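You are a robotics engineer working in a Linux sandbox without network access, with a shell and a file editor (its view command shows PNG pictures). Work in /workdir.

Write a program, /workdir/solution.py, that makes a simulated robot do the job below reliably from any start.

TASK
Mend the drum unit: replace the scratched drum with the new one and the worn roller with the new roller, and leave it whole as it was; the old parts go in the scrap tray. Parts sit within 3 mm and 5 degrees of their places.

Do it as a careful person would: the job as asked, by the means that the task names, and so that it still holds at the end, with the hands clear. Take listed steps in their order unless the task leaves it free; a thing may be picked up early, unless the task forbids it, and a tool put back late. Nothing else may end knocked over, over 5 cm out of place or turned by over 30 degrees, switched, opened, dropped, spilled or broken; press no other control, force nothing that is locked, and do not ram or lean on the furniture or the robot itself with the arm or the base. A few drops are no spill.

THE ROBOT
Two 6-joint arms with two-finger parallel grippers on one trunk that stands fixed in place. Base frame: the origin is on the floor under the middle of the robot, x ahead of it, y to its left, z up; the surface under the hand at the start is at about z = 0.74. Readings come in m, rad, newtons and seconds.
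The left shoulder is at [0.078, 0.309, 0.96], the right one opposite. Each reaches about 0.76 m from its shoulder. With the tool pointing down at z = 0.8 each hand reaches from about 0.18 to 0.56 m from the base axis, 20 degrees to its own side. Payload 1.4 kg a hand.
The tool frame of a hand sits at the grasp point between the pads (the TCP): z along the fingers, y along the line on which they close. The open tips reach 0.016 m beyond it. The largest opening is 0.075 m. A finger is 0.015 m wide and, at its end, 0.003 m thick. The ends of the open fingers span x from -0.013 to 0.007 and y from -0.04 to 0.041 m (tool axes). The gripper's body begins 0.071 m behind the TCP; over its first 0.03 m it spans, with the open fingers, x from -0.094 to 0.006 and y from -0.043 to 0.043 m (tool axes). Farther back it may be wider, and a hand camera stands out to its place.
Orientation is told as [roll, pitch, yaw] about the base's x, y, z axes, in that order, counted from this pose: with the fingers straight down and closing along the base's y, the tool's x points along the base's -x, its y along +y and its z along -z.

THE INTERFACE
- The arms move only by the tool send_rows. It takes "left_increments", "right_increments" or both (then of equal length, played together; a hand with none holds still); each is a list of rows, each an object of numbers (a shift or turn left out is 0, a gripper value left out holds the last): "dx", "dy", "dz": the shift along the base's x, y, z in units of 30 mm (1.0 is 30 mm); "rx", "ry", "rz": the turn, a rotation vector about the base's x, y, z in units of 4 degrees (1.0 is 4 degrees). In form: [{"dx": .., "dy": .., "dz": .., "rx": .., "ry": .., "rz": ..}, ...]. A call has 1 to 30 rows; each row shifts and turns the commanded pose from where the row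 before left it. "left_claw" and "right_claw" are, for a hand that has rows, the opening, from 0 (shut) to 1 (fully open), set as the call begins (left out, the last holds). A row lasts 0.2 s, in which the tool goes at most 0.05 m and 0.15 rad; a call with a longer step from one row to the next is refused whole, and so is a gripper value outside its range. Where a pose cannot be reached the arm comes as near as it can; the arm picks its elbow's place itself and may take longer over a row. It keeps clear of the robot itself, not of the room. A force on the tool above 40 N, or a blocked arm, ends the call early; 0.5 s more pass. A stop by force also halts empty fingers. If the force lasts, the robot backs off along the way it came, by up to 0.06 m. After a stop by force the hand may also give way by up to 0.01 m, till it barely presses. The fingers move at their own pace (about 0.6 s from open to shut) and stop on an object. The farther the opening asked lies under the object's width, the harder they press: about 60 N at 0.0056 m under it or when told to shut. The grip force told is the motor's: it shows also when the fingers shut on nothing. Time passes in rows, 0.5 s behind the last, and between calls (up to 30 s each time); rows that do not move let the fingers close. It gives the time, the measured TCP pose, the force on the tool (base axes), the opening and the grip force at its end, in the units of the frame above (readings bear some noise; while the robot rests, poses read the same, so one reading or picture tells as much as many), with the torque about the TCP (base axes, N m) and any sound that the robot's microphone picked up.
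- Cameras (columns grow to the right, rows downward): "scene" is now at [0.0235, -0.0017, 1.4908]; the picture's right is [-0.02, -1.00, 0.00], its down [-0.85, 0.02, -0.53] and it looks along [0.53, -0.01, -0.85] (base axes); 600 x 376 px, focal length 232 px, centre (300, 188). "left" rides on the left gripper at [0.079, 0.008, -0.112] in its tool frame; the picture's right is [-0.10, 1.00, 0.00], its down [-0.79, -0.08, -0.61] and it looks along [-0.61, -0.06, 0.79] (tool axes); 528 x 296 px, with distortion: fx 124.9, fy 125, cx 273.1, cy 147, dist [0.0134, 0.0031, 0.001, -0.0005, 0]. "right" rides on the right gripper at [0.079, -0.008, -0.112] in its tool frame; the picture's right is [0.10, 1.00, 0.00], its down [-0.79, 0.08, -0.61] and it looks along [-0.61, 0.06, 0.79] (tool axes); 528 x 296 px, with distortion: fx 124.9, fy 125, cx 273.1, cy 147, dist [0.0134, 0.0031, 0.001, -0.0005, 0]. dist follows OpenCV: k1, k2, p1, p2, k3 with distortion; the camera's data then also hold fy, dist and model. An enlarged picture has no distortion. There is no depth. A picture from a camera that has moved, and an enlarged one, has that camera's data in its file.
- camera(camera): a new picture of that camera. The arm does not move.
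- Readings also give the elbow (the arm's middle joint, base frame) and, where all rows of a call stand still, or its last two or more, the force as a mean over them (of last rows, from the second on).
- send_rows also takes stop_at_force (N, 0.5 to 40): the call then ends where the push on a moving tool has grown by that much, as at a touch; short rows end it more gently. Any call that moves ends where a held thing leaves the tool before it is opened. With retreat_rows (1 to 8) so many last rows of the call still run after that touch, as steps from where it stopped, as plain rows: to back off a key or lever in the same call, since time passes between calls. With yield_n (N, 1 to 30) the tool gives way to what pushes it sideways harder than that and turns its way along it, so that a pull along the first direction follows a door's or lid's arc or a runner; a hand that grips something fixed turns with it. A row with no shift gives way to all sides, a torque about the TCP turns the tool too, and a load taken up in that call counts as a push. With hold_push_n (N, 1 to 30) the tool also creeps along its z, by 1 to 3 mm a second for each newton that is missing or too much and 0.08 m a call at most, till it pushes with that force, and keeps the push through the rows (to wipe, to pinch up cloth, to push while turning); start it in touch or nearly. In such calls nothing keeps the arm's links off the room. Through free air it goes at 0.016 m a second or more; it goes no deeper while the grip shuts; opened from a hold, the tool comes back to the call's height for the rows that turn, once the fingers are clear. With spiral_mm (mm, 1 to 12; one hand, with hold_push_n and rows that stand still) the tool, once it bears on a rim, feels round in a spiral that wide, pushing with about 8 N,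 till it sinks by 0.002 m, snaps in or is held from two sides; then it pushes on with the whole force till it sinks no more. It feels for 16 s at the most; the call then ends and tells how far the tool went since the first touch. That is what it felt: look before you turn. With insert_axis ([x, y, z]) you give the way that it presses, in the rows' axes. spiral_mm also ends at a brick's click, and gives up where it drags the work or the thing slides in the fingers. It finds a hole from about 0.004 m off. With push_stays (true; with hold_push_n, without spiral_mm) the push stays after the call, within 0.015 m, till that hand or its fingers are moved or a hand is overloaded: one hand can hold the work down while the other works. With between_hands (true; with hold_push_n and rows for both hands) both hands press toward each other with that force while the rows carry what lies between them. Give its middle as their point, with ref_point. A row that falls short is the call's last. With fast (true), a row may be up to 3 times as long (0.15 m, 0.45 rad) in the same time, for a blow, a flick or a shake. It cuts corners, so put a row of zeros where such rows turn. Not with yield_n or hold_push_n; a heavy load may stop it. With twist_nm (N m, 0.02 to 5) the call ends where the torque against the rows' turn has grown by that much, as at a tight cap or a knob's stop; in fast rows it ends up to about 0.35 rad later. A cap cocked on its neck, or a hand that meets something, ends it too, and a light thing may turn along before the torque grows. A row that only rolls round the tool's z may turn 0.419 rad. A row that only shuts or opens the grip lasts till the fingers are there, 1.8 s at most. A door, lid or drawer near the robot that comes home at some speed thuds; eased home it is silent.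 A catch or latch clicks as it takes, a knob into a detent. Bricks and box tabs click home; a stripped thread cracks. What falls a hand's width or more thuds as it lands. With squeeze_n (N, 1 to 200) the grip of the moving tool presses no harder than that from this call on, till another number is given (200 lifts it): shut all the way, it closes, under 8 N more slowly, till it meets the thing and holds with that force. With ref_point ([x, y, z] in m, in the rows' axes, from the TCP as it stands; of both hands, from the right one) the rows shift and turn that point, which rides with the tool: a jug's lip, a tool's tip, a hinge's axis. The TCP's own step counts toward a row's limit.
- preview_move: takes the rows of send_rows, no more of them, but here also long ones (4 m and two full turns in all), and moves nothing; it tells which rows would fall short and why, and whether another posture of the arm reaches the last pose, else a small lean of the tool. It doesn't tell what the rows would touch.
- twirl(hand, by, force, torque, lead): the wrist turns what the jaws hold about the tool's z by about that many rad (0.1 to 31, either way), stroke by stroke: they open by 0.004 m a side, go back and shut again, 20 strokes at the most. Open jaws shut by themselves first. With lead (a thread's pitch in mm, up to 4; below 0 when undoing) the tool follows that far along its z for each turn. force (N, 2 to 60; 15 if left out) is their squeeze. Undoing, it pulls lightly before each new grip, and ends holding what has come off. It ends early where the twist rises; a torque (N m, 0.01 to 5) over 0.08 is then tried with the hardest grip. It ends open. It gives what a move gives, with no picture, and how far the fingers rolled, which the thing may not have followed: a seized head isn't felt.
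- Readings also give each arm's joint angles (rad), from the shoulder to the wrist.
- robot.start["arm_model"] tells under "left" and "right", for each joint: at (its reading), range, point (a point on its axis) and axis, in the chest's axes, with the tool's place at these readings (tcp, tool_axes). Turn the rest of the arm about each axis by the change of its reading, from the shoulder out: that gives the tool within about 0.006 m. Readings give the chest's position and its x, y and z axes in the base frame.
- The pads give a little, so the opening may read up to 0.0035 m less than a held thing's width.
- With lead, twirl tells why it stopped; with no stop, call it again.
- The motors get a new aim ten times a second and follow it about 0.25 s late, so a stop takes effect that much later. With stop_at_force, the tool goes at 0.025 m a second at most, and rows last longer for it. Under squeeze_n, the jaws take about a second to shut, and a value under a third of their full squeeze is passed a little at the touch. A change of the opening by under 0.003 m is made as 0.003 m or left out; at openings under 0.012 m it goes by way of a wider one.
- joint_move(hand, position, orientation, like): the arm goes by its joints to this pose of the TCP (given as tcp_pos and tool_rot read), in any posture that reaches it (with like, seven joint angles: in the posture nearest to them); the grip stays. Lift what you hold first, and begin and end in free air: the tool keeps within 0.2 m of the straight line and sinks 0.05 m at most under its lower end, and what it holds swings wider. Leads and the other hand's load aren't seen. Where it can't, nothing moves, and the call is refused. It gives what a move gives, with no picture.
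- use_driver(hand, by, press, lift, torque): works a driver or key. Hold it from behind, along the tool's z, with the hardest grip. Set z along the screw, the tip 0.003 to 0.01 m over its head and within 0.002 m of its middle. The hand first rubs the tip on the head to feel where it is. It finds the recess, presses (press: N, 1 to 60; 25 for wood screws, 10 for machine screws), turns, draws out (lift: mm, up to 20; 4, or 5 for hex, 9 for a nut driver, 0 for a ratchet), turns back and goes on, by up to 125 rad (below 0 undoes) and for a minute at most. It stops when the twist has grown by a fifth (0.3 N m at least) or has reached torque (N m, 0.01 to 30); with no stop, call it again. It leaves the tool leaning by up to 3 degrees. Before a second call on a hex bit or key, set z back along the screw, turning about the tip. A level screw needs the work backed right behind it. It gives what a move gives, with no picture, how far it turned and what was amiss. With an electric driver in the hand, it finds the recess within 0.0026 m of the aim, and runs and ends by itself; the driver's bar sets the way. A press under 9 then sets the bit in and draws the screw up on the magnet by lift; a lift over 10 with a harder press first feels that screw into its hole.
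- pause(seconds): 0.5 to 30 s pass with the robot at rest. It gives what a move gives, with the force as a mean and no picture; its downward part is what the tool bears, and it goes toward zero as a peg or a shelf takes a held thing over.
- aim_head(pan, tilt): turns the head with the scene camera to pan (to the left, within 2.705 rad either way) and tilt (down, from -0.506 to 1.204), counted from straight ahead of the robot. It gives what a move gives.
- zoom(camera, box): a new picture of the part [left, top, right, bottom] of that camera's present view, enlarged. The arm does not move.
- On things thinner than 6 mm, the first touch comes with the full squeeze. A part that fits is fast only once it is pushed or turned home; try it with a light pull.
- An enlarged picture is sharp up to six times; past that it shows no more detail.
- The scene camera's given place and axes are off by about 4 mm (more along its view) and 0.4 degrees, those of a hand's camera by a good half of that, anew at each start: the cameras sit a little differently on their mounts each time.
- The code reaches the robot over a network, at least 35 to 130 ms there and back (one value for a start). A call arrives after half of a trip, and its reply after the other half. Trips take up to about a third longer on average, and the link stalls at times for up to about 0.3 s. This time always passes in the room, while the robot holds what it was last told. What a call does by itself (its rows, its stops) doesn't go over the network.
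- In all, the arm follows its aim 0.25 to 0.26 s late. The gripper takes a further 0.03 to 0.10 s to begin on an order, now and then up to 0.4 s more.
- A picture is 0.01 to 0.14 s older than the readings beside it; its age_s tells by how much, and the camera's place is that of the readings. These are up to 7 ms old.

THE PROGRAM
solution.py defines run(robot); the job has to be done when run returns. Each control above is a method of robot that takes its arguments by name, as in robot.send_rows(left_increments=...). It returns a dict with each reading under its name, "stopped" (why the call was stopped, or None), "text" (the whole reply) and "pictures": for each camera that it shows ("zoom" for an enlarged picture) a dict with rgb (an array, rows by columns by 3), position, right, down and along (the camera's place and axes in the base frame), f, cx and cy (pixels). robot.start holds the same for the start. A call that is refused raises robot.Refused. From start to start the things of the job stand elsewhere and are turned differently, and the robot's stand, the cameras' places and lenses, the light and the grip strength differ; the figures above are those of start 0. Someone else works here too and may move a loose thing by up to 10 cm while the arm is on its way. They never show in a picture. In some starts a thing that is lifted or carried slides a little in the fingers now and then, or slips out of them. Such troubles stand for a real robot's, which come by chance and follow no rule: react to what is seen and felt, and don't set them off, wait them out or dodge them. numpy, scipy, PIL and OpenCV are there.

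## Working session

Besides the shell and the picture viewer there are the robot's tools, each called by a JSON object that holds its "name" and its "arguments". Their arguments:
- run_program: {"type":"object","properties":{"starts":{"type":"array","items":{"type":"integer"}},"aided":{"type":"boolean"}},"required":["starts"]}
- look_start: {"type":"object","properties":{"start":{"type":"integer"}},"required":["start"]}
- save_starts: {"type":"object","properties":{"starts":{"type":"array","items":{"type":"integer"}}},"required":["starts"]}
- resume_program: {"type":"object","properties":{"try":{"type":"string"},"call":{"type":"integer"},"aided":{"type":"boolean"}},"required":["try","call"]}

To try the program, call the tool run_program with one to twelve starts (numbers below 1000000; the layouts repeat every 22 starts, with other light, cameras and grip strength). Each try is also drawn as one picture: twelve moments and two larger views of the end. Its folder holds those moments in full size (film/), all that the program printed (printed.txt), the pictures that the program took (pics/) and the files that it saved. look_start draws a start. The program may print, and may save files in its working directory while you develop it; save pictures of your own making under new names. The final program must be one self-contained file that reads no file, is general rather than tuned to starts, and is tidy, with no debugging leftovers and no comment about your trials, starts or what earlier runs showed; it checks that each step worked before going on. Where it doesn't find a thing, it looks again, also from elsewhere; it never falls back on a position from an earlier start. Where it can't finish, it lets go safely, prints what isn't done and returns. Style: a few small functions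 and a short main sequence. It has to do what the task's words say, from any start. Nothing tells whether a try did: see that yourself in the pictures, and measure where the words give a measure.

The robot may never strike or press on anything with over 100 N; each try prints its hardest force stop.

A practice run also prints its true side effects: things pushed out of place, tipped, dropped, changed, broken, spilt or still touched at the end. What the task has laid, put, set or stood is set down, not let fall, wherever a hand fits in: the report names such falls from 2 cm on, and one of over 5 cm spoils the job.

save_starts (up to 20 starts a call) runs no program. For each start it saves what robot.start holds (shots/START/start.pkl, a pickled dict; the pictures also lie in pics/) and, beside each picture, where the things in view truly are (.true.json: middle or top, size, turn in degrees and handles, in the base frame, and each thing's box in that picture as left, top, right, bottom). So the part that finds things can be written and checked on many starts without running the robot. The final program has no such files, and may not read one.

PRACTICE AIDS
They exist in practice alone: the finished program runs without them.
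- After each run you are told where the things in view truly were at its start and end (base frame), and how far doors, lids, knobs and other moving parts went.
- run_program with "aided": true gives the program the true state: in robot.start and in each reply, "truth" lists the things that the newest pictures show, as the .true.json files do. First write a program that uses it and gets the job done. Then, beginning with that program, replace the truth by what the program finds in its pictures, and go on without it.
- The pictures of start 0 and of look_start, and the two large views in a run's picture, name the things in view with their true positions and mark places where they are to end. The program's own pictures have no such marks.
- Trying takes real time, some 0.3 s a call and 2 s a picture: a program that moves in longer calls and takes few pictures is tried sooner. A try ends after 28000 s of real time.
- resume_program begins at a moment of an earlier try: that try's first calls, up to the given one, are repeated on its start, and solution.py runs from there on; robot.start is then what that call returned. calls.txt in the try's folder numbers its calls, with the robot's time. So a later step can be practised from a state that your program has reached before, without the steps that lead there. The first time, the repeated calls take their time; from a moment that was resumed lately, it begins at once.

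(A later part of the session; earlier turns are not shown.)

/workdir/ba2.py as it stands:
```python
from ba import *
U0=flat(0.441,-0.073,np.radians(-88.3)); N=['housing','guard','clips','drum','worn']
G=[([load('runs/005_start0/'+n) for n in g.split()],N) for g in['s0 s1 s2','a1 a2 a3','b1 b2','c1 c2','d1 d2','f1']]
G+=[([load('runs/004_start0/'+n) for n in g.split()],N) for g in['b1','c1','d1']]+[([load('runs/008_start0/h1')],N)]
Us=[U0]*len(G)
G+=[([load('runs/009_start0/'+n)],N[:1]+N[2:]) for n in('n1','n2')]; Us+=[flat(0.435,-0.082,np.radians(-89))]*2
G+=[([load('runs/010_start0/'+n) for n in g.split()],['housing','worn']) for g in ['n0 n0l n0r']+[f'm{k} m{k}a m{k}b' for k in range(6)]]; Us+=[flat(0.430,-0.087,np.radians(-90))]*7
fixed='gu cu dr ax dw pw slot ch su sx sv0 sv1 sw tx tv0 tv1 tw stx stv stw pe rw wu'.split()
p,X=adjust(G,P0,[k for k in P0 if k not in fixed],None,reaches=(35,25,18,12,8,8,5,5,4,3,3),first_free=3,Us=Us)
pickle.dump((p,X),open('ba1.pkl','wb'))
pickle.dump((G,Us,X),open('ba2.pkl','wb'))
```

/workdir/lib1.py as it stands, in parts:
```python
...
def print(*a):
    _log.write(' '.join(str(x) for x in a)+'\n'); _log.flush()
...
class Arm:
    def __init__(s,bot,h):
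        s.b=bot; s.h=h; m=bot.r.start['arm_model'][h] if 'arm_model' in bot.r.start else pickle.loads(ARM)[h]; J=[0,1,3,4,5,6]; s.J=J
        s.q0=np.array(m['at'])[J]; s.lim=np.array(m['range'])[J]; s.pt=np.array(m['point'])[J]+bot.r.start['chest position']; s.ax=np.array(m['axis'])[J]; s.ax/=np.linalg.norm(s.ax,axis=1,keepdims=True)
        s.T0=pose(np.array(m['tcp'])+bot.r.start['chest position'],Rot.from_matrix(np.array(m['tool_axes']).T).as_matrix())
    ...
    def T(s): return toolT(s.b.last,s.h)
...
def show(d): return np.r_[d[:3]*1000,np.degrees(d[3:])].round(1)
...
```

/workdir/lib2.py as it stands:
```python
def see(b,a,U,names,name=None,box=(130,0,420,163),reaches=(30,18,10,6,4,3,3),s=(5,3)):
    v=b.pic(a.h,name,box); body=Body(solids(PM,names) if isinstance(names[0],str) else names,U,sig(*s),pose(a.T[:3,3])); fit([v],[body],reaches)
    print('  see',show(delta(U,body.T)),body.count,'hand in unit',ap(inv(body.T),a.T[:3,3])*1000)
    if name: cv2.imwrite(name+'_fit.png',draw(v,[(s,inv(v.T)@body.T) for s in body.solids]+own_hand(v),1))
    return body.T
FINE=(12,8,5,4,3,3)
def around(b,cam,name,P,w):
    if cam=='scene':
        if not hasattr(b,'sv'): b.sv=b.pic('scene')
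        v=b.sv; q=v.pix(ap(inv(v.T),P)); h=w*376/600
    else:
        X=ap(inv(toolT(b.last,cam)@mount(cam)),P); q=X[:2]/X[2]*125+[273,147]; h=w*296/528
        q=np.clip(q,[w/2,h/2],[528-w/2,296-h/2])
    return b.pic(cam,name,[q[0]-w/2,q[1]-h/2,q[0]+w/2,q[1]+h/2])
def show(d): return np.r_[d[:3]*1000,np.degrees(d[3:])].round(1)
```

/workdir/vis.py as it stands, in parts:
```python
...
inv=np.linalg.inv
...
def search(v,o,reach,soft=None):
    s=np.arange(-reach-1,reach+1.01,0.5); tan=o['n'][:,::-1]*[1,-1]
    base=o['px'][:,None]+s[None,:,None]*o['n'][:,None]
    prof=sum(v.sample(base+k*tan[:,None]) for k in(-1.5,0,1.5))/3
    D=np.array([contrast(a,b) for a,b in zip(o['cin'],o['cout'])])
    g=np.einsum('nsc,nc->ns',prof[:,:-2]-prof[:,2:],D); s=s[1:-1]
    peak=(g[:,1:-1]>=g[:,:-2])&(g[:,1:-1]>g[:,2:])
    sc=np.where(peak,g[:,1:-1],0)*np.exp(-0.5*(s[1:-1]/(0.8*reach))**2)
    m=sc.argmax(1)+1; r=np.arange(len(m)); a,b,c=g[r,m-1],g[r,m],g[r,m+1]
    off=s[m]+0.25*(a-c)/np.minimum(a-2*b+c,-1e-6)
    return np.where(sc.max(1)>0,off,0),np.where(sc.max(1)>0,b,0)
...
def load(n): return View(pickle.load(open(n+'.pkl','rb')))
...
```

```bash
mkdir -p /workdir/old /workdir/src && cd /workdir && cp vis.py model.py lib0.py lib1.py lib2.py ba.py ba2.py e.py mk.py t?.py old/ && cat > src/a_geom.py <<'E'
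"""Mend the drum unit: the new roller and drum go in, the old ones into the scrap tray.

Lengths are in mm and poses are 4 x 4 matrices. In the frame of the housing x runs along
the rods, y towards the hopper and z up.
"""
import itertools

import cv2
import numpy as np
from numpy.linalg import inv, norm
from scipy.spatial import ConvexHull
from scipy.spatial.transform import Rotation

TABLE = 740.0
DOWN = np.diag([-1.0, 1.0, -1.0, 1.0])


# ---------------------------------------------------------------- poses and shapes

def pose(position=(0, 0, 0), axes=np.eye(3)):
    matrix = np.eye(4)
    matrix[:3, :3], matrix[:3, 3] = axes, position
    return matrix


def shift(x=0, y=0, z=0):
    return pose((x, y, z))


def twist(step):
    """The pose of a shift and a rotation vector."""
    return pose(step[:3], cv2.Rodrigues(np.array(step[3:], float))[0])


def turn(axis, degrees):
    return twist(np.eye(6)[3 + 'xyz'.index(axis)] * np.radians(degrees))


def between(start, end):
    """The shift and rotation vector, in base axes, that lead from one pose to another."""
    spin = Rotation.from_matrix(end[:3, :3] @ start[:3, :3].T).as_rotvec()
    return np.r_[end[:3, 3] - start[:3, 3], spin]


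def moved(start, step):
    return pose(start[:3, 3] + step[:3], twist(step)[:3, :3] @ start[:3, :3])


def carry(frame, points):
    return np.asarray(points) @ frame[:3, :3].T + frame[:3, 3]


def heading(frame):
    return np.degrees(np.arctan2(frame[1, 0], frame[0, 0]))


def level(frame, height):
    """The same place and heading, lying flat at the given height."""
    return shift(*frame[:2, 3], height) @ turn('z', heading(frame))


class Solid:
    """A convex piece of one colour."""

    def __init__(self, corners, colour):
        self.corners, self.colour = np.array(corners, float), colour
        hull = ConvexHull(self.corners)
        self.planes = np.unique(hull.equations.round(6), axis=0)
        edges = np.array([(face[k - 1], face[k - 2], i, j)
                          for i, face in enumerate(hull.simplices)
                          for k, j in enumerate(hull.neighbors[i])
                          if j > i and hull.equations[i, :3] @ hull.equations[j, :3] < 0.99999])
        self.ends, self.sides = self.corners[edges[:, :2]], hull.equations[edges[:, 2:]]


def block(xs, ys, zs, colour, rounding=0):
    corners = np.array(list(itertools.product(xs, ys, zs)), float)
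    ways = np.array(list(itertools.product((0, 1), repeat=3))[1:])
    insets = rounding * (ways / norm(ways, axis=1)[:, None] - 1)
    corners = corners[:, None] + np.sign(corners - corners.mean(0))[:, None] * insets
    return Solid(np.unique(corners.reshape(-1, 3), axis=0), colour)


def rod(xs, radius, colour):
    angles = np.linspace(0, 2 * np.pi, 32 if radius > 5 else 16, endpoint=False)
    return Solid([(x, radius * np.cos(a), radius * np.sin(a)) for x in xs for a in angles], colour)


def both_ends(near, far):
    return (-far, -near), (near, far)

E
cat > src/b_parts.py <<'E'

# ---------------------------------------------------------------- the things

HOUSING = [
    block((-139, 139), (-38.5, 39), (0, 8.2), 'black', 1.5),
    block((-125, 125), (9.2, 39), (5, 34.5), 'black', 3),
    block((-30, 30), (18.2, 34.3), (34.4, 34.6), 'white'),
    block((-105, 105), (7.7, 10.2), (27.7, 30.8), 'amber'),
    *[block(xs, (-33, -5), (7, 60), 'black') for xs in both_ends(135, 139)],
    *[block(xs, ys, (7, 60), 'black') for xs in both_ends(119.5, 135) for ys in ((-33, -23.5), (-14.5, -5))],
    *[block(xs, (16.3, 29.5), (34, 45), 'black') for xs in both_ends(66.5, 93.5)]]
GUARD = [
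    block((-108, 108), (-47.3, 15.4), (-9, -6.7), 'orange'),
    block((-108, 108), (-47.3, -45), (-33.7, -8), 'orange'),
    block((-108, 108), (7.8, 15.4), (-23.4, -8), 'orange'),
    block((-29, 29), (-7, 7), (-9, 7), 'orange', 2),
    block((-45, 45), (-40.3, -20.2), (-6.8, -6.6), 'white'),
    *[block(xs, (9, 14), (-33.5, -23), 'orange') for xs in both_ends(70.5, 89.5)]]
CLIP = [
    block((-7.1, 7.1), (-12.1, 12.1), (-7.4, 7.4), 'white', 2),
    block((-5.5, 5.5), (-3.8, 3.8), (-17.6, -7), 'white')]
DRUM = [
    rod((-110, 110), 12, 'teal'),
    *[rod(xs, 11.9, 'white') for xs in both_ends(110, 118)],
    *[rod(xs, 3.4, 'steel') for xs in both_ends(118, 133.5)]]
PINS = [rod(xs, 2.2, 'steel') for xs in both_ends(113, 133.5)]
NEW_ROLLER = [rod((-113, 113), 6, 'black'), *PINS]
WORN_ROLLER = [rod((-113, 113), 6, 'grey'), *PINS]

GUARD_SEAT = shift(0, 11.5, 69)
CLIP_SEATS = shift(-128, -19, 67.1), shift(128, -19, 67.1)
DRUM_SEAT = shift(0, -19, 44)
ROLLER_SEAT = shift(0, -19, 26)

E
cat > src/c_vision.py <<'E'

# ---------------------------------------------------------------- fitting shapes to pictures

COLOURS = {'ground': (112, 114, 104), 'black': (38, 36, 38), 'orange': (205, 105, 35),
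           'white': (205, 198, 182), 'teal': (25, 125, 100), 'steel': (140, 128, 120),
           'red': (115, 35, 32), 'grey': (115, 112, 100), 'amber': (110, 85, 35)}
HUES = {'orange': (1, -0.3, -0.7), 'red': (1, -0.6, -0.6), 'teal': (-1, 0.65, 0.35)}


class Body:
    """Solids or a camera at a pose, which a fit may change by about (mm, degrees) round a pivot."""

    def __init__(self, solids, frame, doubt=None, pivot=None):
        self.solids, self.pose, self.doubt = solids, frame, doubt
        self.pivot = frame if pivot is None else pivot
        self.change, self.hits, self.tries = np.zeros(6), 0, 0

    @property
    def match(self):
        """The share of its outline that the last fit found in the pictures."""
        return self.hits / (self.tries + 5)


class View:
    """An undistorted picture and the camera that took it."""

    def __init__(self, picture, camera=None):
        self.rgb, self.focal = picture['rgb'], picture['f']
        self.centre = np.array([picture['cx'], picture['cy']]) - 0.5
        self.size = np.array(self.rgb.shape[1::-1])
        self.image = cv2.GaussianBlur(self.rgb.astype(np.float32), (0, 0), 0.8)
        axes = Rotation.from_matrix(np.c_[picture['right'], picture['down'], picture['along']])
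        self.camera = camera or Body([], pose(np.array(picture['position']) * 1000, axes.as_matrix()))

    def pixels(self, points):
        """Where points, given in the camera's frame, show."""
        return points[..., :2] / np.maximum(points[..., 2:], 0.1) * self.focal + self.centre

    def rays(self, pixels):
        return np.c_[(pixels - self.centre) / self.focal, np.ones(len(pixels))]

    def sample(self, pixels):
        pixels = pixels.astype(np.float32)
        return cv2.remap(self.image, pixels[..., 0], pixels[..., 1], cv2.INTER_LINEAR,
                         borderMode=cv2.BORDER_REPLICATE)


def first_met(pieces, rays):
    """For each ray of a camera, the number of the nearest piece on it, or -1."""
    nearest, which = np.full(len(rays), np.inf), np.full(len(rays), -1)
    for number, (solid, frame) in enumerate(pieces):
        normals = solid.planes[:, :3] @ frame[:3, :3].T
        slopes = rays @ normals.T + 1e-12
        depths = (normals @ frame[:3, 3] - solid.planes[:, 3]) / slopes
        entry = np.where(slopes < 0, depths, 0).max(1)
        met = (entry < np.where(slopes > 0, depths, np.inf).min(1)) & (entry < nearest)
        nearest[met], which[met] = entry[met], number
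    return which


def silhouette(view, solid, frame):
    """Points along a solid's outline in the camera's frame, and their outward normals in the picture."""
    facing = solid.sides @ inv(frame)[:, 3]
    starts, ends = carry(frame, solid.ends[facing[:, 0] * facing[:, 1] < 0]).transpose(1, 0, 2)
    lengths = norm(ends - starts, axis=1) * view.focal / np.maximum(np.minimum(starts, ends)[:, 2], 50)
    counts = np.minimum(lengths / 5 + 0.6, 150).astype(int)
    edge = np.repeat(np.arange(len(counts)), counts)
    along = (np.arange(len(edge)) - (np.cumsum(counts) - counts)[edge] + 0.5) / counts[edge]
    points = starts[edge] + (ends - starts)[edge] * along[:, None]
    normals = np.cross(starts, ends)[edge]
    normals = -np.sign(normals @ carry(frame, solid.corners.mean(0)))[:, None] * normals[:, :2]
    pixels = view.pixels(points)
    inside = (points[:, 2] > 20) & (pixels > 4).all(1) & (pixels < view.size - 5).all(1)
    return points[inside], (normals / norm(normals, axis=1)[:, None])[inside]


def contrast(inner, outer):
    """The direction in colour along which one side of an edge stands out from the other."""
    step = np.subtract(COLOURS[inner], COLOURS[outer])
    for name, hue in HUES.items():
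        if name in (inner, outer) and {inner, outer} != {'teal', 'black'}:
            step = np.multiply(hue, 1 if name == inner else -1)
            break
    return step / (norm(step) + 1e-9)


def outline(view, bodies):
    """The edges that a view should show: their points, normals, contrasts and bodies."""
    pieces = [(solid, inv(view.camera.pose) @ body.pose) for body in bodies for solid in body.solids]
    owners = np.array([number for number, body in enumerate(bodies) for _ in body.solids])
    colours = np.array([solid.colour for solid, _ in pieces] + ['ground'])
    found = [(np.zeros((0, 3)), np.zeros((0, 2))) if piece[0].colour == 'robot' else silhouette(view, *piece)
             for piece in pieces]
    piece = np.repeat(np.arange(len(pieces)), [len(points) for points, _ in found])
    points, normals = (np.vstack(part) for part in zip(*found))
    inner, outer = (first_met(pieces, view.rays(view.pixels(points) + side * normals)) for side in (-2, 2))
    shown = (inner == piece) & (colours[outer] != 'robot') & (colours[outer] != colours[piece])
    pairs = list(zip(colours[piece[shown]], colours[outer[shown]]))
    table = {pair: contrast(*pair) for pair in set(pairs)}
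    return points[shown], normals[shown], np.array([table[pair] for pair in pairs]), owners[piece[shown]]


def find_edges(view, pixels, normals, contrasts, reach):
    """How far along each normal the picture's edge lies, and how strong it is."""
    offsets = np.arange(-reach - 1, reach + 1.01, 0.5)
    line = pixels[:, None] + offsets[None, :, None] * normals[:, None]
    across = (normals[:, ::-1] * [1, -1])[:, None]
    profile = sum(view.sample(line + side * across) for side in (-1.5, 0, 1.5)) / 3
    slope = np.einsum('nsc,nc->ns', profile[:, :-2] - profile[:, 2:], contrasts)
    peaks = (slope[:, 1:-1] >= slope[:, :-2]) & (slope[:, 1:-1] > slope[:, 2:])
    scores = peaks * slope[:, 1:-1] * np.exp(-0.5 * (offsets[2:-2] / (0.8 * reach)) ** 2)
    best = scores.argmax(1)
    before, peak, after = (slope[np.arange(len(best)), best + k] for k in range(3))
    offset = offsets[best + 2] + 0.25 * (before - after) / np.minimum(before - 2 * peak + after, -1e-6)
    seen = scores.max(1) > 0
    return offset * seen, peak * seen


def pixel_slopes(view, points, normals, pivot):
    """How far edge points move along their normals as their body moves about a pivot."""
    frame = inv(view.camera.pose) @ pivot
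    gradient = np.c_[normals, -(normals * points[:, :2]).sum(1) / points[:, 2]] * view.focal / points[:, 2:]
    gradient = gradient @ frame[:3, :3]
    return np.c_[gradient, np.cross(carry(inv(frame), points), gradient)]


def fit(views, bodies, reaches):
    """Move the bodies and cameras in doubt till the outlines lie on the edges in the views.

    Each round looks for edges within the next of the reaches (mm).
    """
    free = [body for body in dict.fromkeys([*bodies, *(view.camera for view in views)]) if body.doubt]
    spread = np.concatenate([np.r_[np.ones(3) * body.doubt[0], np.radians(np.ones(3) * body.doubt[1])]
                             for body in free])
    for reach in reaches:
        matrix = np.diag(spread ** -2)
        vector = -matrix @ np.concatenate([body.change for body in free])
        for body in bodies:
            body.hits = body.tries = 0
        for view in views:
            points, normals, contrasts, owners = outline(view, bodies)
            if not len(points):
                continue
            scale = view.focal / np.median(points[:, 2])
            window = max(round(reach * scale), 3)
            if window > 40:
                continue
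            offset, strength = find_edges(view, view.pixels(points), normals, contrasts, window)
            weight = (strength > 3) / (1 + (offset / (0.3 * window)) ** 2) ** 2 / (0.5 * window) ** 2
            slopes = np.hstack([pixel_slopes(view, points, normals, body.pivot)
                                * ((owners == bodies.index(body))[:, None] if body.solids
                                   else -(body is view.camera)) for body in free])
            matrix += slopes.T @ (slopes * weight[:, None])
            vector += slopes.T @ (offset * weight)
            for number, body in enumerate(bodies):
                body.tries += (owners == number).sum()
                body.hits += ((owners == number) & (strength > 3) & (abs(offset) < max(1.2, 0.5 * scale))).sum()
        for body, step in zip(free, np.linalg.solve(matrix, vector).reshape(-1, 6)):
            body.change = body.change + step
            body.pose = body.pivot @ twist(step) @ inv(body.pivot) @ body.pose
    for k, body in enumerate(free):
        body.covariance = inv(matrix)[6 * k:6 * k + 6, 6 * k:6 * k + 6]

E
cat > src/d_arm.py <<'E'

# ---------------------------------------------------------------- the arms

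def finger(side):
    sections = (18, -11, 4), (-10, -28, 10), (-45, -54, 24), (-71, -82, 30)
    return [Solid([(x, side * y, z) for z, back, thick in pair for x in (back, 9) for y in (-2, thick)], 'robot')
            for pair in zip(sections, sections[1:])]


FINGERS = {side: finger(side) for side in (-1, 1)}
PALM = [block((-96, 8), (-46, 46), (-101, -57), 'robot'), block((-84, -4), (-40, 40), (-205, -100), 'robot')]
CAMERA = [block((72, 106), (-24, 24), (-142, -106), 'robot'), block((-4, 75), (-12, 12), (-130, -116), 'robot')]
LINKS = [block((-40, length + 40), (-42, 42), (-42, 42), 'robot') for length in (264, 252, 74)]


class Arm:
    """One arm: its readings, its kinematics and its moves."""

    def __init__(self, robot, name, readings):
        self.robot, self.name, self.readings = robot, name, readings
        model, turning = robot.start['arm_model'][name], [0, 1, 3, 4, 5, 6]
        chest = np.array(readings['chest position']) * 1000
        self.zero, self.limits = np.array(model['at'])[turning], np.array(model['range'])[turning]
        self.limits[2, 0] = 0.5
        self.points = np.array(model['point'])[turning] * 1000 + chest
        self.axes = np.array(model['axis'])[turning]
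        self.axes /= norm(self.axes, axis=1)[:, None]
        self.points[4] += self.axes[4] * (self.axes[4] @ (self.points[5] - self.points[4]))
        self.tool = pose(np.array(model['tcp']) * 1000 + chest,
                         Rotation.from_matrix(np.array(model['tool_axes']).T).as_matrix())
        self.wrist = carry(inv(self.tool), self.points[4])
        self.lengths = norm(np.diff(self.points[1:5], axis=0), axis=1)
        self.rest = self.posture(self.tool)[0]

    def read(self, what):
        return self.readings[f'{self.name}_{what}']

    @property
    def pose(self):
        axes = Rotation.from_euler('xyz', self.read('tool_rot')).as_matrix()
        return pose(np.array(self.read('tcp_pos')) * 1000, axes) @ DOWN

    @property
    def gap(self):
        return self.read('finger_gap') * 1000

    def posture(self, target):
        """The turns of the six joints, up to fixed offsets, that reach a pose, and the frames of the links."""
        wrist = carry(target, self.wrist) - np.r_[self.points[0, :2], self.points[1, 2]]
        swing = np.arctan2(wrist[1], wrist[0])
        plane = pose(np.r_[self.points[0, :2], self.points[1, 2]]) @ turn('z', np.degrees(swing))
        plane = plane @ shift(norm(self.points[1, :2] - self.points[0, :2]))
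        tool = inv(plane) @ target
        upper, fore, last = self.lengths
        pitch, side = np.arctan2(-tool[2, 2], tool[0, 2]), np.arcsin(tool[1, 2])
        out, _, up = carry(tool, self.wrist) - last * np.array([np.cos(pitch), 0, -np.sin(pitch)])
        span = np.hypot(out, up)
        bend = np.arccos(np.clip((span ** 2 - upper ** 2 - fore ** 2) / (2 * upper * fore), -1, 1))
        lift = np.arctan2(-up, out) - np.arctan2(fore * np.sin(bend), upper + fore * np.cos(bend))
        roll = np.arctan2(tool[1, 0], tool[1, 1])
        links = [plane @ turn('y', np.degrees(lift))]
        links.append(links[0] @ shift(upper) @ turn('y', np.degrees(bend)))
        links.append(links[1] @ shift(fore) @ turn('y', np.degrees(pitch - lift - bend)))
        senses = [self.axes[0, 2], 1, 1, 1, 1, 1]
        return np.array([swing, lift, bend, pitch - lift - bend, side, roll]) * senses, links

    def joints(self, target):
        return self.posture(target)[0] - self.rest + self.zero

    def margin(self, target):
        """How far (rad) the joints stay from their limits at a pose."""
        joints = self.joints(target)
        return min((joints - self.limits[:, 0]).min(), (self.limits[:, 1] - joints).min())

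    def forward(self, joints):
        frame = np.eye(4)
        for point, axis, angle in zip(self.points, self.axes, joints - self.zero):
            frame = frame @ pose(point) @ twist(np.r_[0, 0, 0, axis * angle]) @ pose(-point)
        return frame @ self.tool

    def bodies(self, frame=None, gap=None):
        """The fingers, palm, camera and links with the tool at a pose."""
        frame, gap = self.pose if frame is None else frame, self.gap if gap is None else gap
        return [*(Body(solids, frame @ shift(y=side * gap / 2)) for side, solids in FINGERS.items()),
                Body(PALM, frame), Body(CAMERA, frame),
                *(Body([solid], link) for solid, link in zip(LINKS, self.posture(frame)[1]))]

    def send(self, steps, gap=None, **options):
        """Play steps of the tool; gives the last reply."""
        rows = [dict(zip(('dx', 'dy', 'dz', 'rx', 'ry', 'rz'), map(float, [*step[:3] / 30, *np.degrees(step[3:]) / 4])))
                for step in steps]
        if gap is not None:
            options[self.name + '_claw'] = float(np.clip(gap / 75, 0, 1))
        for first in range(0, len(rows), 30):
            reply = self.robot.send_rows(**{self.name + '_increments': rows[first:first + 30]}, **options)
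            self.readings.update(reply)
            if reply['stopped']:
                break
        return reply

    def step(self, change, pace=30, **options):
        """Move straight by a shift and turn, pace mm a row."""
        change = np.r_[change, 0, 0, 0][:6]
        count = int(max(norm(change[:3]) / pace, norm(change[3:]) / 0.12)) + 1
        return self.send([change / count] * count, **options)

    def go(self, target, **options):
        return self.step(between(self.pose, target), **options)

    def travel(self, target, **options):
        """Move to a pose with all joints turning evenly."""
        start, end = self.joints(self.pose), self.joints(target)
        path = [self.forward(joints) for joints in np.linspace(start, end, int(abs(end - start).max() / 0.06) + 2)]
        return self.send([between(*pair) for pair in zip(path, path[1:])], **options)

    def grip(self, gap, **options):
        return self.send([np.zeros(6)], gap, **options)

E
cat > build.py <<'E'
import sys,pickle
# usage: build.py [final] | build.py dev exp.py
import glob,os
mods=sorted(glob.glob('src/[a-y]_*.py'))
src=''.join(open(f).read() for f in mods)
if sys.argv[1]=='final':
    src+=open('src/z_main.py').read()
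else:
    arm={s:pickle.load(open(f'shots/{s}/start.pkl','rb'))['arm_model'] for s in [0]}
    if os.path.exists('src/z_main.py'): src+=open('src/z_main.py').read()
    src+='\nARM=%r\n'%arm[0]+open('dev.py').read()+''.join(open(f).read() for f in sys.argv[2:])
open('solution.py','w').write(src)
E
cat > lib.py <<'E'
import glob as _g
exec(''.join(open(f).read() for f in sorted(_g.glob('/workdir/src/[a-y]_*.py'))))
import pickle,json
np.set_printoptions(precision=2,suppress=True,linewidth=200)
E
cat > t1.py <<'E'
from lib import *
class R: pass
for s in range(4):
    r=R(); r.start=pickle.load(open(f'shots/{s}/start.pkl','rb'))
    for h in('left','right'):
        a=Arm(r,h,r.start)
        e=[]
        for k in range(200):
            q=np.array([0,.6,1.5,.6,1.57,0])+np.random.uniform(-1,1,6)*[.8,.5,.9,.7,.6,2]
            e.append(a.joints(a.forward(q))-q)
        print(h,np.abs(e).max(0).round(4).tolist(),a.lengths,a.wrist,(a.joints(a.pose)-np.array(a.read('joint angles'))[[0,1,3,4,5,6]]).round(4).tolist(),r.start['chest position'],r.start['chest axes'])
E
python3 t1.py
```

```text
left [0.0006, 0.0009, 0.0017, 0.0009, 0.0004, 4.9338] [264.04 252.27  74.03] [ -44.03   -0.08 -166.32] [-0.0004, -0.0014, 0.0002, -0.0018, -0.0008, 0.0012] [0.0002, -0.0002, 0.9601] [[1.0, 0.0, 0.0], [0.0, 1.0, 0.0], [0.0, 0.0, 1.0]]
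right [0.0002, 0.0003, 0.0007, 0.0004, 1.198, 0.0002] [263.97 252.24  74.01] [ -43.94   -0.01 -166.21] [0.0014, -0.0006, 0.0005, -0.0012, 0.0009, -0.0007] [0.0002, -0.0002, 0.9601] [[1.0, 0.0, 0.0], [0.0, 1.0, 0.0], [0.0, 0.0, 1.0]]
left [0.0001, 0.0002, 0.0006, 0.0003, 0.0001, 4.4673] [264.04 252.19  74.05] [ -43.97    0.02 -166.26] [-0.0, 0.0005, -0.0006, 0.0004, 0.0002, 0.0004] [-0.0, -0.0, 0.9599] [[1.0, 0.0, 0.0], [0.0, 1.0, 0.0], [0.0, 0.0, 1.0]]
right [0.0002, 0.0002, 0.0004, 0.0003, 1.2025, 0.0003] [264.02 252.23  73.93] [ -44.05   -0.03 -166.32] [-0.0002, 0.0016, -0.0011, 0.0007, 0.0003, 0.0009] [-0.0, -0.0, 0.9599] [[1.0, 0.0, 0.0], [0.0, 1.0, 0.0], [0.0, 0.0, 1.0]]
left [0.0001, 0.0003, 0.0007, 0.0005, 0.0001, 4.6114] [264.02 252.21  74.  ] [ -44.05    0.02 -166.26] [0.0005, 0.0014, -0.0011, 0.0017, 0.0009, -0.0005] [-0.0, 0.0001, 0.9601] [[1.0, 0.0004, 0.0], [-0.0004, 1.0, 0.0], [0.0, 0.0, 1.0]]
right [0.0005, 0.0009, 0.002, 0.0011, 1.1943, 0.0005] [263.98 252.22  73.99] [ -43.98   -0.06 -166.33] [0.0003, 0.0005, 0.001, 0.0006, -0.0004, 0.0012] [-0.0, 0.0001, 0.9601] [[1.0, 0.0004, 0.0], [-0.0004, 1.0, 0.0], [0.0, 0.0, 1.0]]
left [0.0001, 0.0005, 0.0011, 0.0007, 0.0001, 5.0622] [264.   252.28  74.08] [ -43.94    0.   -166.28] [-0.0012, 0.0003, -0.0004, 0.001, 0.0004, -0.0004] [-0.0, -0.0002, 0.96] [[1.0, 0.0, 0.0], [0.0, 1.0, 0.0], [0.0, 0.0, 1.0]]
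right [0.0001, 0.0004, 0.0008, 0.0005, 1.1933, 0.0001] [263.98 252.32  74.05] [ -44.02   -0.02 -166.25] [0.0006, 0.001, -0.0009, 0.0007, -0.0004, 0.0004] [-0.0, -0.0002, 0.96] [[1.0, 0.0, 0.0], [0.0, 1.0, 0.0], [0.0, 0.0, 1.0]]
```

```bash
cd /workdir && cat > t1.py <<'E'
from lib import *
class R: pass
for s in range(2):
    r=R(); r.start=pickle.load(open(f'shots/{s}/start.pkl','rb'))
    for h in('left','right'):
        a=Arm(r,h,r.start); print(a.rest.round(4).tolist(),(a.zero-a.rest).round(4).tolist(),a.points[:2].round(1).tolist())
E
python3 t1.py
```

```text
[-0.4765, -1.4863, 1.5625, 1.4888, 0.0081, 0.4724] [-0.0002, 1.571, 0.2397, -0.2401, 1.5708, -0.9451] [[60.2, 299.8, 919.2], [78.0, 309.0, 960.1]]
[0.2417, -1.3927, 1.3356, 1.6276, 0.0034, 0.2391] [0.0001, 1.5709, 0.2401, -0.2401, 1.564, 0.0] [[60.2, -300.2, 919.2], [79.6, -295.4, 960.1]]
[0.2372, -1.3999, 1.4535, 1.5159, 0.0035, -0.2342] [0.0, 1.5706, 0.2402, -0.2401, 1.5708, 0.4684] [[60.0, 300.0, 919.0], [79.4, 295.3, 959.9]]
[0.846, -1.1178, 1.0805, 1.6049, 0.0041, 0.8435] [0.0002, 1.5707, 0.2402, -0.2401, 1.5625, 0.0002] [[60.0, -300.0, 919.0], [73.2, -285.0, 959.9]]
```

```bash
cd /workdir && python3 - <<'E'
s=open('src/d_arm.py').read()
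a=s.index('LINKS = '); b=s.index('    def read(')
s=s[:a]+'''UPPER_ARM, FOREARM, WRIST = 264.0, 252.2, 74.0
LINKS = [block((-40, length + 40), (-42, 42), (-42, 42), 'robot') for length in (UPPER_ARM, FOREARM, WRIST)]
TOOL = shift(44, 0, 166.3)
JOINT_LIMITS = np.array([(-2.5, 2.5), (-3.1, 0.48), (0.26, 2.8), (-1.29, 1.77), (-1.53, 1.53), (-2.05, 2.05)])


class Arm:
    """One arm: its readings, its kinematics and its moves."""

    def __init__(self, robot, name, readings):
        self.robot, self.name, self.readings = robot, name, readings
        self.side = 1 if name == 'left' else -1
        self.base = np.array(readings['chest position']) * 1000 + (60, 300 * self.side, 0)

'''+s[b:]
a=s.index('    def posture('); b=s.index('    def bodies(')
s=s[:a]+'''    def joints(self, target):
        """The six joint angles that reach a pose."""
        wrist = pose(-self.base) @ target @ inv(TOOL)
        swing = np.arctan2(wrist[1, 3], wrist[0, 3])
        wrist = shift(-20) @ turn('z', -np.degrees(swing)) @ wrist
        pitch = np.arctan2(-wrist[2, 2], wrist[0, 2])
        out, down = wrist[0, 3] - WRIST * np.cos(pitch), -wrist[2, 3] - WRIST * np.sin(pitch)
        stretch = (out ** 2 + down ** 2 - UPPER_ARM ** 2 - FOREARM ** 2) / (2 * UPPER_ARM * FOREARM)
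        bend = np.arccos(np.clip(stretch, -1, 1))
        lift = np.arctan2(down, out) - np.arctan2(FOREARM * np.sin(bend), UPPER_ARM + FOREARM * np.cos(bend))
        return np.array([swing, lift, bend, pitch - lift - bend, np.arcsin(wrist[1, 2]),
                         np.arctan2(wrist[1, 0], wrist[1, 1])])

    def frames(self, joints):
        """The poses of the three links and of the tool."""
        swing, lift, bend, pitch, side, roll = np.degrees(joints)
        upper = pose(self.base) @ turn('z', swing) @ shift(20) @ turn('y', lift)
        fore = upper @ shift(UPPER_ARM) @ turn('y', bend)
        wrist = fore @ shift(FOREARM) @ turn('y', pitch)
        return upper, fore, wrist, wrist @ shift(WRIST) @ turn('z', side) @ turn('y', 90) @ turn('z', roll) @ TOOL

    def forward(self, joints):
        return self.frames(joints)[-1]

    def margin(self, target):
        """How far (rad) the joints stay from their limits at a pose."""
        joints = self.joints(target)
        return min((joints - JOINT_LIMITS[:, 0]).min(), (JOINT_LIMITS[:, 1] - joints).min())

'''+s[b:]
s=s.replace("zip(LINKS, self.posture(frame)[1])","zip(LINKS, self.frames(self.joints(frame)))")
open('src/d_arm.py','w').write(s)
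E
cat > t1.py <<'E'
from lib import *
class R: pass
for s in range(2):
    r=R(); r.start=pickle.load(open(f'shots/{s}/start.pkl','rb'))
    for h in('left','right'):
        a=Arm(r,h,r.start)
        e=[]
        for k in range(200):
            q=np.array([0,-.8,1.3,.6,0,0])+np.random.uniform(-1,1,6)*[.8,.5,.9,.7,.6,2]
            e.append(a.joints(a.forward(q))-q)
        print(h,np.abs(e).max(0).round(4).tolist(),(a.joints(a.pose)).round(3).tolist(),a.read('joint angles'),a.frames(a.joints(a.pose))[1][:3,3],a.read('elbow'))
E
python3 t1.py
cat > dev.py <<'E'

import pickle, builtins
np.set_printoptions(precision=2,suppress=True,linewidth=200)
_log=open('log.txt','w')
def log(*a):
    _log.write(' '.join(str(x) for x in a)+'\n'); _log.flush()
def show(d): return np.r_[d[:3],np.degrees(d[3:])].round(1)
def rpy(T): return Rotation.from_matrix((T@DOWN)[:3,:3]).as_euler('xyz',degrees=True).round(1)
class Spy:
    def __init__(s,r): s.r=r; s.n=0; s.start=r.start; s.Refused=r.Refused; s.truth=None; s.quiet=False
    def __getattr__(s,name):
        f=getattr(s.r,name)
        def call(**kw):
            r=f(**kw); s.n+=1
            if r.get('truth'): s.truth=r['truth']
            if name=='send_rows' and not s.quiet:
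                for h in('left','right'):
                    if h+'_increments' not in kw: continue
                    extra=[l[:60] for l in r['text'].split('\n') if not l.startswith(('left_','right_','chest','head','clock','left joints','right joints'))]
                    log(f'#{s.n}',h[0],'t',r['clock'],'p',(np.array(r[h+'_tcp_pos'])*1000).round(1),'rpy',np.degrees(r[h+'_tool_rot']).round(1),'F',r.get(h+'_mean force',r[h+'_wrist_force']),'g',round(r[h+'_finger_gap']*1000,1),round(r[h+'_finger_force']),extra or '')
            return r
        return call
    def tr(s,*names):
        t=s.truth['things'] if isinstance(s.truth,dict) else s.truth
        log('   truth',[(x['name'],x['centre'],x['yaw'],x['tilt']) for x in t if any(n in x['name'] for n in names) and 'centre' in x])
def draw(view,bodies,scale=1,gamma=0.6):
    im=cv2.resize((255*(view.rgb/255.)**gamma).astype(np.uint8),None,fx=scale,fy=scale,interpolation=cv2.INTER_CUBIC)
    for q in view.pixels(outline(view,bodies)[0]): cv2.circle(im,tuple(((q+0.5)*scale*16-8).astype(int)),12,(0,255,255),-1,cv2.LINE_8,4)
    return im[...,::-1].copy()
E
cat > e1.py <<'E'
def run(robot):
    robot=Spy(robot); rd=dict(robot.start); L,Rr=Arm(robot,'left',rd),Arm(robot,'right',rd)
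    UNIT=lambda U:[Body(HOUSING,U)]
    whole=HOUSING+[Solid(carry(S,s.corners),s.colour) for P,S in[(GUARD,GUARD_SEAT),(CLIP,CLIP_SEATS[0]),(CLIP,CLIP_SEATS[1]),(DRUM,DRUM_SEAT)] for s in P]
    U0=shift(441,-73,740)@turn('z',-88.3)
    Rr.travel(shift(250,-420,980)@DOWN)
    for a,T in((L,U0@shift(-60,-19,110)@turn('z',0)@turn('y',-20)@DOWN),(Rr,U0@shift(0,11,110)@turn('z',90)@turn('y',-15)@DOWN)):
        a.travel(shift(z=30)@T); a.go(T); U=U0
        def look(tag,reaches=(8,5,3,2,1.5,1.5)):
            nonlocal U
            v=View(robot.zoom(camera=a.name,box=[130,0,420,163])['pictures']['zoom']); b=Body(whole,U,(10,5),a.pose)
            fit([v],[b,*a.bodies()[:3]],reaches); U=b.pose
            true=U0@inv(U)@a.pose
            return a.joints(a.pose),a.joints(true),a.pose,true,b.match
        r0=look('0',(20,15,10,8,5,3,2,1.5,1.5)); q=r0[0]; robot.quiet=True
        def out(tag):
            r=look(tag); log(tag,'dq',np.degrees(r[0]-r0[0]),'true-read',np.degrees(r[1]-r0[1]-r[0]+r0[0]),'read',show(between(r0[2],r[2])),'true',show(between(r0[3],r[3])),round(r[4],2))
        def via(qs):
            P=[a.forward(q+np.radians(x)) for x in qs]; a.send([between(*p) for p in zip(P,P[1:])])
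        for j in range(6):
            for s in(1,-1):
                e=np.eye(6)[j]*s*(2 if j<3 else 4); via([e*0,e*0.5,e,e,e*0.5,0*e]); out(f'j{j}{s:+}')
        rng=np.random.default_rng(0); o=np.array([1,-1.5,-1.5,-3,3,3])
        for k in range(4):
            e=rng.uniform(-1,1,6)*[2,2,2,4,4,4]; via([e*0,e,e,o,o,o*0.5,o*0]); out('fixed')
        for k in range(4):
            e=rng.uniform(-1,1,6)*[2,2,2,4,4,4]; via([e*0,e,e]+[o*(-0.65)**n*0.7 for n in range(7) for _ in range(1)]+[o*0]); out('dither')
        robot.quiet=False
        a.step([0,0,50]); a.travel(shift(250,420*a.side,980)@DOWN)
E
python3 build.py dev e1.py
```

```text
left [0.0, 0.0, 0.0, 0.0, 0.0, 0.0] [0.477, -1.486, 1.563, 1.488, 0.008, 0.474] [-0.476, 0.086, 0.0, 1.803, 1.25, 1.58, -0.473] [  97.85  319.24 1223.15] [0.0981, 0.319, 1.2229]
right [0.0, 0.0, 0.0, 0.0, 0.0, 0.0] [0.242, -1.393, 1.336, 1.627, 0.004, 0.238] [0.241, 0.178, 0.0, 1.576, 1.388, 1.567, 0.239] [ 124.9  -284.21 1219.95] [0.1251, -0.284, 1.22]
left [0.0, 0.0, 0.0, 0.0, 0.0, 0.0] [-0.237, -1.399, 1.452, 1.517, 0.003, -0.234] [0.237, 0.171, 0.0, 1.693, 1.276, 1.574, 0.234] [ 123.27  284.72 1220.02] [0.1229, 0.2852, 1.2199]
right [0.0, 0.0, 0.0, 0.0, 0.0, 0.0] [0.846, -1.117, 1.079, 1.606, 0.005, 0.844] [0.846, 0.452, 0.0, 1.321, 1.365, 1.567, 0.843] [ 150.   -198.42 1197.19] [0.15, -0.1988, 1.197]
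```

{"name": "run_program", "arguments": {"starts": [0]}}

```text
start 0: the program crashed; ended at 33 s after 31 calls; force stops 0; side effects: none; picture: runs/011_start0/film.png
truly, at the start (base frame, m): drum housing middle [0.441, -0.073, 0.77], turned -88.0 degrees; new roller middle [0.486, 0.13, 0.758], turned 15.0 degrees; new drum middle [0.474, 0.173, 0.764], turned 15.0 degrees; drum guard middle [0.436, -0.073, 0.796], turned -88.0 degrees; bearing clip middle [0.418, 0.055, 0.802], turned -88.0 degrees; bearing clip middle [0.425, -0.201, 0.802], turned -88.0 degrees; scratched drum middle [0.422, -0.073, 0.784], turned -88.0 degrees; scrap top [0.555, -0.313, 0.744], turned -90.0 degrees; memory card middle [0.435, 0.312, 0.761], turned -90.0 degrees; memory card middle [0.47, 0.312, 0.761], turned -90.0 degrees; push pin middle [0.512, 0.369, 0.766], turned 90.0 degrees; push pin middle [0.512, 0.331, 0.766], turned 90.0 degrees; push pin middle [0.512, 0.293, 0.766], turned 90.0 degrees; main board middle [0.52, 0.54, 0.759], turned -90.0 degrees; scrap tray middle [0.555, -0.313, 0.756], turned -90.0 degrees; push pin middle [0.512, 0.255, 0.766], turned 90.0 degrees
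truly, at the end (base frame, m): drum housing middle [0.441, -0.073, 0.77], turned -88.0 degrees; new roller middle [0.486, 0.13, 0.758], turned 15.0 degrees; new drum middle [0.474, 0.173, 0.764], turned 15.0 degrees; drum guard middle [0.436, -0.073, 0.796], turned -88.0 degrees; bearing clip middle [0.418, 0.055, 0.802], turned -88.0 degrees; bearing clip middle [0.425, -0.201, 0.802], turned -88.0 degrees; scratched drum middle [0.422, -0.073, 0.784], turned -88.0 degrees; scrap top [0.555, -0.313, 0.744], turned -90.0 degrees; roller rest middle [0.479, 0.154, 0.752], turned 15.0 degrees; memory carton middle [0.275, 0.14, 0.748], turned -98.0 degrees; memory card middle [0.435, 0.312, 0.761], turned -90.0 degrees; memory card middle [0.47, 0.312, 0.761], turned -90.0 degrees; scrap tray middle [0.555, -0.313, 0.756], turned -90.0 degrees; finned cooler middle [0.597, 0.282, 0.762], turned -90.0 degrees; cooler holder middle [0.53, 0.312, 0.749], turned -90.0 degrees; leaflet middle [0.818, 0.012, 0.873], turned -88.0 degrees
Traceback (most recent call last):
  File "solution.py", line 449, in run
    e=rng.uniform(-1,1,6)*[2,2,2,4,4,4]; via([e*0,e,e,o,o,o*0.5,o*0]); out('fixed')
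                                         ~~~^^^^^^^^^^^^^^^^^^^^^^^^^
  File "solution.py", line 443, in via
    P=[a.forward(q+np.radians(x)) for x in qs]; a.send([between(*p) for p in zip(P,P[1:])])
                                                ~~~~~~^^^^^^^^^^^^^^^^^^^^^^^^^^^^^^^^^^^^^
  File "solution.py", line 370, in send
    reply = self.robot.send_rows(**{self.name + '_increments': rows[first:first + 30]}, **options)
  File "solution.py", line 409, in call
    r=f(**kw); s.n+=1
Refused: row 3 steps farther than a row can; nothing moved
```

```bash
cd /workdir && cat runs/011_start0/log.txt
```

```text
#1 r t 3.0 p [ 251.2 -421.2  979.1] rpy [-0.1  0.4  0. ] F [1.7, 0.2, 1.4] g 75.0 0 
#2 l t 7.7 p [422.  -11.1 879.8] rpy [ -0.1 -20.  -87.9] F [-3.7, 2.1, 0.1] g 75.0 0 
#3 l t 8.4 p [421.3 -15.  852.1] rpy [  0.  -20.  -88.6] F [4.7, -3.2, 1.1] g 75.0 0 
j0+1 dq [-0.33 -0.24  0.87 -0.66  0.25 -0.21] true-read [-0.2   0.66 -1.22  1.23  0.31 -0.03] read [-2.5 -0.7 -2.   0.2 -0.1 -0.1] true [-3.1 -1.2 -2.1  0.8  0.2 -0.2] 0.83
j0-1 dq [-0.33 -0.1   0.56 -0.36  0.15 -0.07] true-read [-0.31  0.71 -1.33  1.32  0.35 -0.05] read [-2.5 -1.  -1.7  0.2  0.  -0.2] true [-3.5 -2.1 -1.7  0.9  0.3 -0.4] 0.87
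j1+1 dq [-0.25 -0.23  1.   -0.66  0.06 -0.21] true-read [-0.33  0.78 -1.44  1.45  0.34 -0.02] read [-2.9 -0.2 -2.6  0.1  0.1 -0. ] true [-4.2 -1.4 -2.7  0.9  0.5 -0.3] 0.84
j1-1 dq [-0.3  -0.66  1.35 -1.12  0.08 -0.18] true-read [-0.23  0.69 -1.39  1.35  0.3  -0.05] read [-2.4 -1.1 -0.6 -0.2 -0.3 -0.1] true [-3.  -1.9 -0.2  0.4  0.  -0.2] 0.84
j2+1 dq [-0.26 -0.36  1.11 -0.62  0.11 -0.21] true-read [-0.25  0.89 -1.63  1.56  0.33 -0.02] read [-3.3  0.2 -2.2  0.2  0.1 -0. ] true [-3.9 -0.7 -2.3  0.9  0.5 -0.2] 0.85
j2-1 dq [-0.27 -0.3   0.76 -0.59  0.12 -0.18] true-read [-0.29  0.78 -1.48  1.47  0.32 -0.08] read [-2.1 -0.9 -1.   0.  -0.1 -0.1] true [-3.1 -2.  -0.9  0.7  0.3 -0.2] 0.89
j3+1 dq [-0.33 -0.09  0.45 -0.29  0.1  -0.19] true-read [-0.23  0.62 -1.16  1.21  0.3  -0.06] read [-2.5 -1.3 -1.3  0.1  0.1 -0.1] true [-3.4 -1.9 -1.3  0.8  0.4 -0.2] 0.86
j3-1 dq [-0.36 -0.33  0.96 -0.61  0.14 -0.22] true-read [-0.25  0.84 -1.62  1.56  0.45 -0.1 ] read [-3.2 -0.8 -1.7  0.1  0.  -0.1] true [-3.6 -1.5 -1.5  0.9  0.3 -0.2] 0.86
j4+1 dq [-0.43 -0.69  1.69 -1.17  0.3  -0.45] true-read [-0.17  0.71 -1.38  1.39  0.32 -0.01] read [-4.1 -0.4 -2.1  0.1 -0.2  0.1] true [-4.5 -0.7 -1.9  0.8  0.2 -0. ] 0.83
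j4-1 dq [-0.27 -0.3   0.77 -0.64 -0.24 -0.25] true-read [-0.31  0.76 -1.53  1.53  0.35 -0.05] read [-2.7 -1.8 -0.9 -0.3  0.1 -0.1] true [-3.7 -3.  -0.5  0.4  0.5 -0.3] 0.87
j5+1 dq [-0.27 -0.46  1.23 -0.92 -0.01  0.14] true-read [-0.29  0.68 -1.33  1.32  0.3  -0.01] read [-2.6 -0.7 -1.7 -0.1 -0.2 -0.4] true [-3.6 -1.8 -1.5  0.5  0.2 -0.6] 0.86
j5-1 dq [-0.21 -0.37  1.13 -0.88 -0.05 -0.49] true-read [-0.33  0.75 -1.42  1.41  0.38 -0.12] read [-2.7 -0.5 -2.  -0.1  0.1  0.2] true [-3.9 -1.8 -1.9  0.6  0.5  0.1] 0.84
fixed dq [-0.33 -0.52  0.94 -0.63  0.26 -0.15] true-read [-0.15  0.66 -1.28  1.19  0.38 -0.06] read [-2.4 -0.7 -0.1  0.1 -0.3 -0.1] true [-2.3 -1.   0.1  0.7 -0.  -0.1] 0.83
```

```bash
cd /workdir && cat > e1.py <<'E'
def run(robot):
    robot=Spy(robot); rd=dict(robot.start); L,Rr=Arm(robot,'left',rd),Arm(robot,'right',rd)
    U0=shift(441,-73,740)@turn('z',-88.3)
    Rr.travel(shift(250,-420,980)@DOWN); robot.quiet=True
    for a,T in((L,U0@shift(-30,-19,130)@turn('z',0)@turn('y',-20)@DOWN),(Rr,U0@shift(0,11,130)@turn('z',90)@turn('y',-15)@DOWN)):
        a.travel(shift(z=30)@T); a.go(T); rng=np.random.default_rng(0); cmd=np.zeros(6); T=a.pose
        Z=np.eye(6)[2]; X=np.eye(6)[0]; Y=np.eye(6)[1]; O=np.zeros(6)
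        def wig(amp,n,dec):
            P=[O]+[np.r_[amp*dec**k*np.array([1,1,1])*(-1)**k,np.radians(0.3*amp*dec**k*(-1)**k*np.array([1,1,1]))] for k in range(n)]+[O]
            return list(np.diff(P,axis=0))
        S={'direct':lambda d:[d],'direct+still':lambda d:[d,O,O,O,O,O],'updown':lambda d:[d+8*Z,O,-4*Z,-2*Z,-2*Z],'updownfast':lambda d:[d+8*Z,O,-8*Z],
           'diag':lambda d:[d+8*Z+5*X+5*Y,O,-4*Z-3*X-3*Y,-2*Z-2*X-2*Y,-2*Z],'wiggle':lambda d:[d]+wig(4,6,0.7),'wiggle2':lambda d:[d]+wig(2,4,0.7)}
        for name,f in S.items():
            E=[]
            for k in range(10):
                new=np.r_[rng.uniform(-2,2,3),np.radians(rng.uniform(-.6,.6,3))]
                a.send(f(new-cmd)); cmd=new; E.append(show(between(T,a.pose)-cmd))
            log(a.name,name,'mean',np.mean(E,0),'std',np.std(E,0))
            if name=='direct':
                p=a.pose; rd.update(robot.pause(seconds=2)); log('  creep',show(between(p,a.pose)))
        a.step([0,0,50]); a.travel(shift(250,420*a.side,980)@DOWN)
E
python3 build.py dev e1.py
```

```text
(no output)
```

{"name": "run_program", "arguments": {"starts": [0]}}

```text
start 0: the program ran to its end; ended at 246 s after 151 calls; force stops 0; side effects: none; picture: runs/012_start0/film.png
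truly, at the start (base frame, m): drum housing middle [0.441, -0.073, 0.77], turned -88.0 degrees; new roller middle [0.486, 0.13, 0.758], turned 15.0 degrees; new drum middle [0.474, 0.173, 0.764], turned 15.0 degrees; drum guard middle [0.436, -0.073, 0.796], turned -88.0 degrees; bearing clip middle [0.418, 0.055, 0.802], turned -88.0 degrees; bearing clip middle [0.425, -0.201, 0.802], turned -88.0 degrees; scratched drum middle [0.422, -0.073, 0.784], turned -88.0 degrees; scrap top [0.555, -0.313, 0.744], turned -90.0 degrees; memory card middle [0.435, 0.312, 0.761], turned -90.0 degrees; memory card middle [0.47, 0.312, 0.761], turned -90.0 degrees; push pin middle [0.512, 0.369, 0.766], turned 90.0 degrees; push pin middle [0.512, 0.331, 0.766], turned 90.0 degrees; push pin middle [0.512, 0.293, 0.766], turned 90.0 degrees; main board middle [0.52, 0.54, 0.759], turned -90.0 degrees; scrap tray middle [0.555, -0.313, 0.756], turned -90.0 degrees; push pin middle [0.512, 0.255, 0.766], turned 90.0 degrees
truly, at the end (base frame, m): drum housing middle [0.441, -0.073, 0.77], turned -88.0 degrees; new roller middle [0.486, 0.13, 0.758], turned 15.0 degrees; new drum middle [0.474, 0.173, 0.764], turned 15.0 degrees; drum guard middle [0.436, -0.073, 0.796], turned -88.0 degrees; bearing clip middle [0.418, 0.055, 0.802], turned -88.0 degrees; bearing clip middle [0.425, -0.201, 0.802], turned -88.0 degrees; scratched drum middle [0.422, -0.073, 0.784], turned -88.0 degrees; scrap top [0.555, -0.313, 0.744], turned -90.0 degrees; memory card middle [0.435, 0.312, 0.761], turned -90.0 degrees; memory card middle [0.47, 0.312, 0.761], turned -90.0 degrees; push pin middle [0.512, 0.369, 0.766], turned 90.0 degrees; push pin middle [0.512, 0.331, 0.766], turned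 90.0 degrees; push pin middle [0.512, 0.293, 0.766], turned 90.0 degrees; memory carton middle [0.275, 0.14, 0.748], turned -98.0 degrees; push pin middle [0.512, 0.255, 0.766], turned 90.0 degrees; main board middle [0.52, 0.54, 0.759], turned -90.0 degrees
```

```bash
cd /workdir && cat $(ls -d runs/* | tail -1)/log.txt
```

```text
#1 r t 3.1 p [ 251.  -420.7  979.4] rpy [-0.2  0.3  0. ] F [1.8, -0.5, 1.0] g 75.0 0 
left direct mean [-0.37 -1.94 -2.41 -0.05  0.07 -0.12] std [0.45 0.86 1.1  0.24 0.17 0.16]
  creep [-0.1 -0.2  0.   0.   0.   0. ]
left direct+still mean [-1.5  -2.39 -3.12 -0.11  0.   -0.12] std [0.38 0.44 0.76 0.19 0.25 0.19]
left updown mean [-0.83 -1.78 -1.38 -0.09  0.06 -0.14] std [0.32 0.54 0.71 0.16 0.13 0.16]
left updownfast mean [-0.84 -2.07 -0.66 -0.13  0.06 -0.15] std [0.54 0.73 0.43 0.16 0.13 0.19]
left diag mean [-0.04 -2.31 -1.1  -0.07  0.13 -0.21] std [0.65 0.45 0.89 0.16 0.12 0.14]
left wiggle mean [ 0.1  -2.33 -1.46 -0.14 -0.02 -0.08] std [0.65 0.55 0.79 0.09 0.12 0.06]
left wiggle2 mean [ 0.08 -1.51 -1.19 -0.1   0.01 -0.06] std [0.4  0.4  0.52 0.1  0.11 0.09]
right direct mean [2.99 1.29 1.46 0.04 0.09 0.05] std [1.05 0.29 0.69 0.17 0.14 0.18]
  creep [ 0.4 -0.5  0.   0.  -0.  -0.1]
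right direct+still mean [ 3.36  1.8   2.09 -0.04  0.   -0.12] std [0.47 0.54 1.03 0.2  0.18 0.18]
right updown mean [ 3.5   1.97  2.4  -0.1  -0.1  -0.06] std [0.39 0.6  0.67 0.13 0.08 0.16]
right updownfast mean [ 3.17  1.96  2.71 -0.02  0.04  0.  ] std [0.74 0.6  1.06 0.17 0.14 0.13]
right diag mean [ 3.23  1.41  1.32 -0.17  0.21 -0.08] std [0.49 0.4  0.87 0.14 0.17 0.14]
right wiggle mean [ 3.84  1.95  1.79 -0.07  0.07  0.  ] std [0.4  0.77 0.75 0.09 0.1  0.09]
right wiggle2 mean [ 4.37  2.68  2.7  -0.08 -0.06  0.03] std [0.49 0.65 0.84 0.07 0.1  0.08]
```

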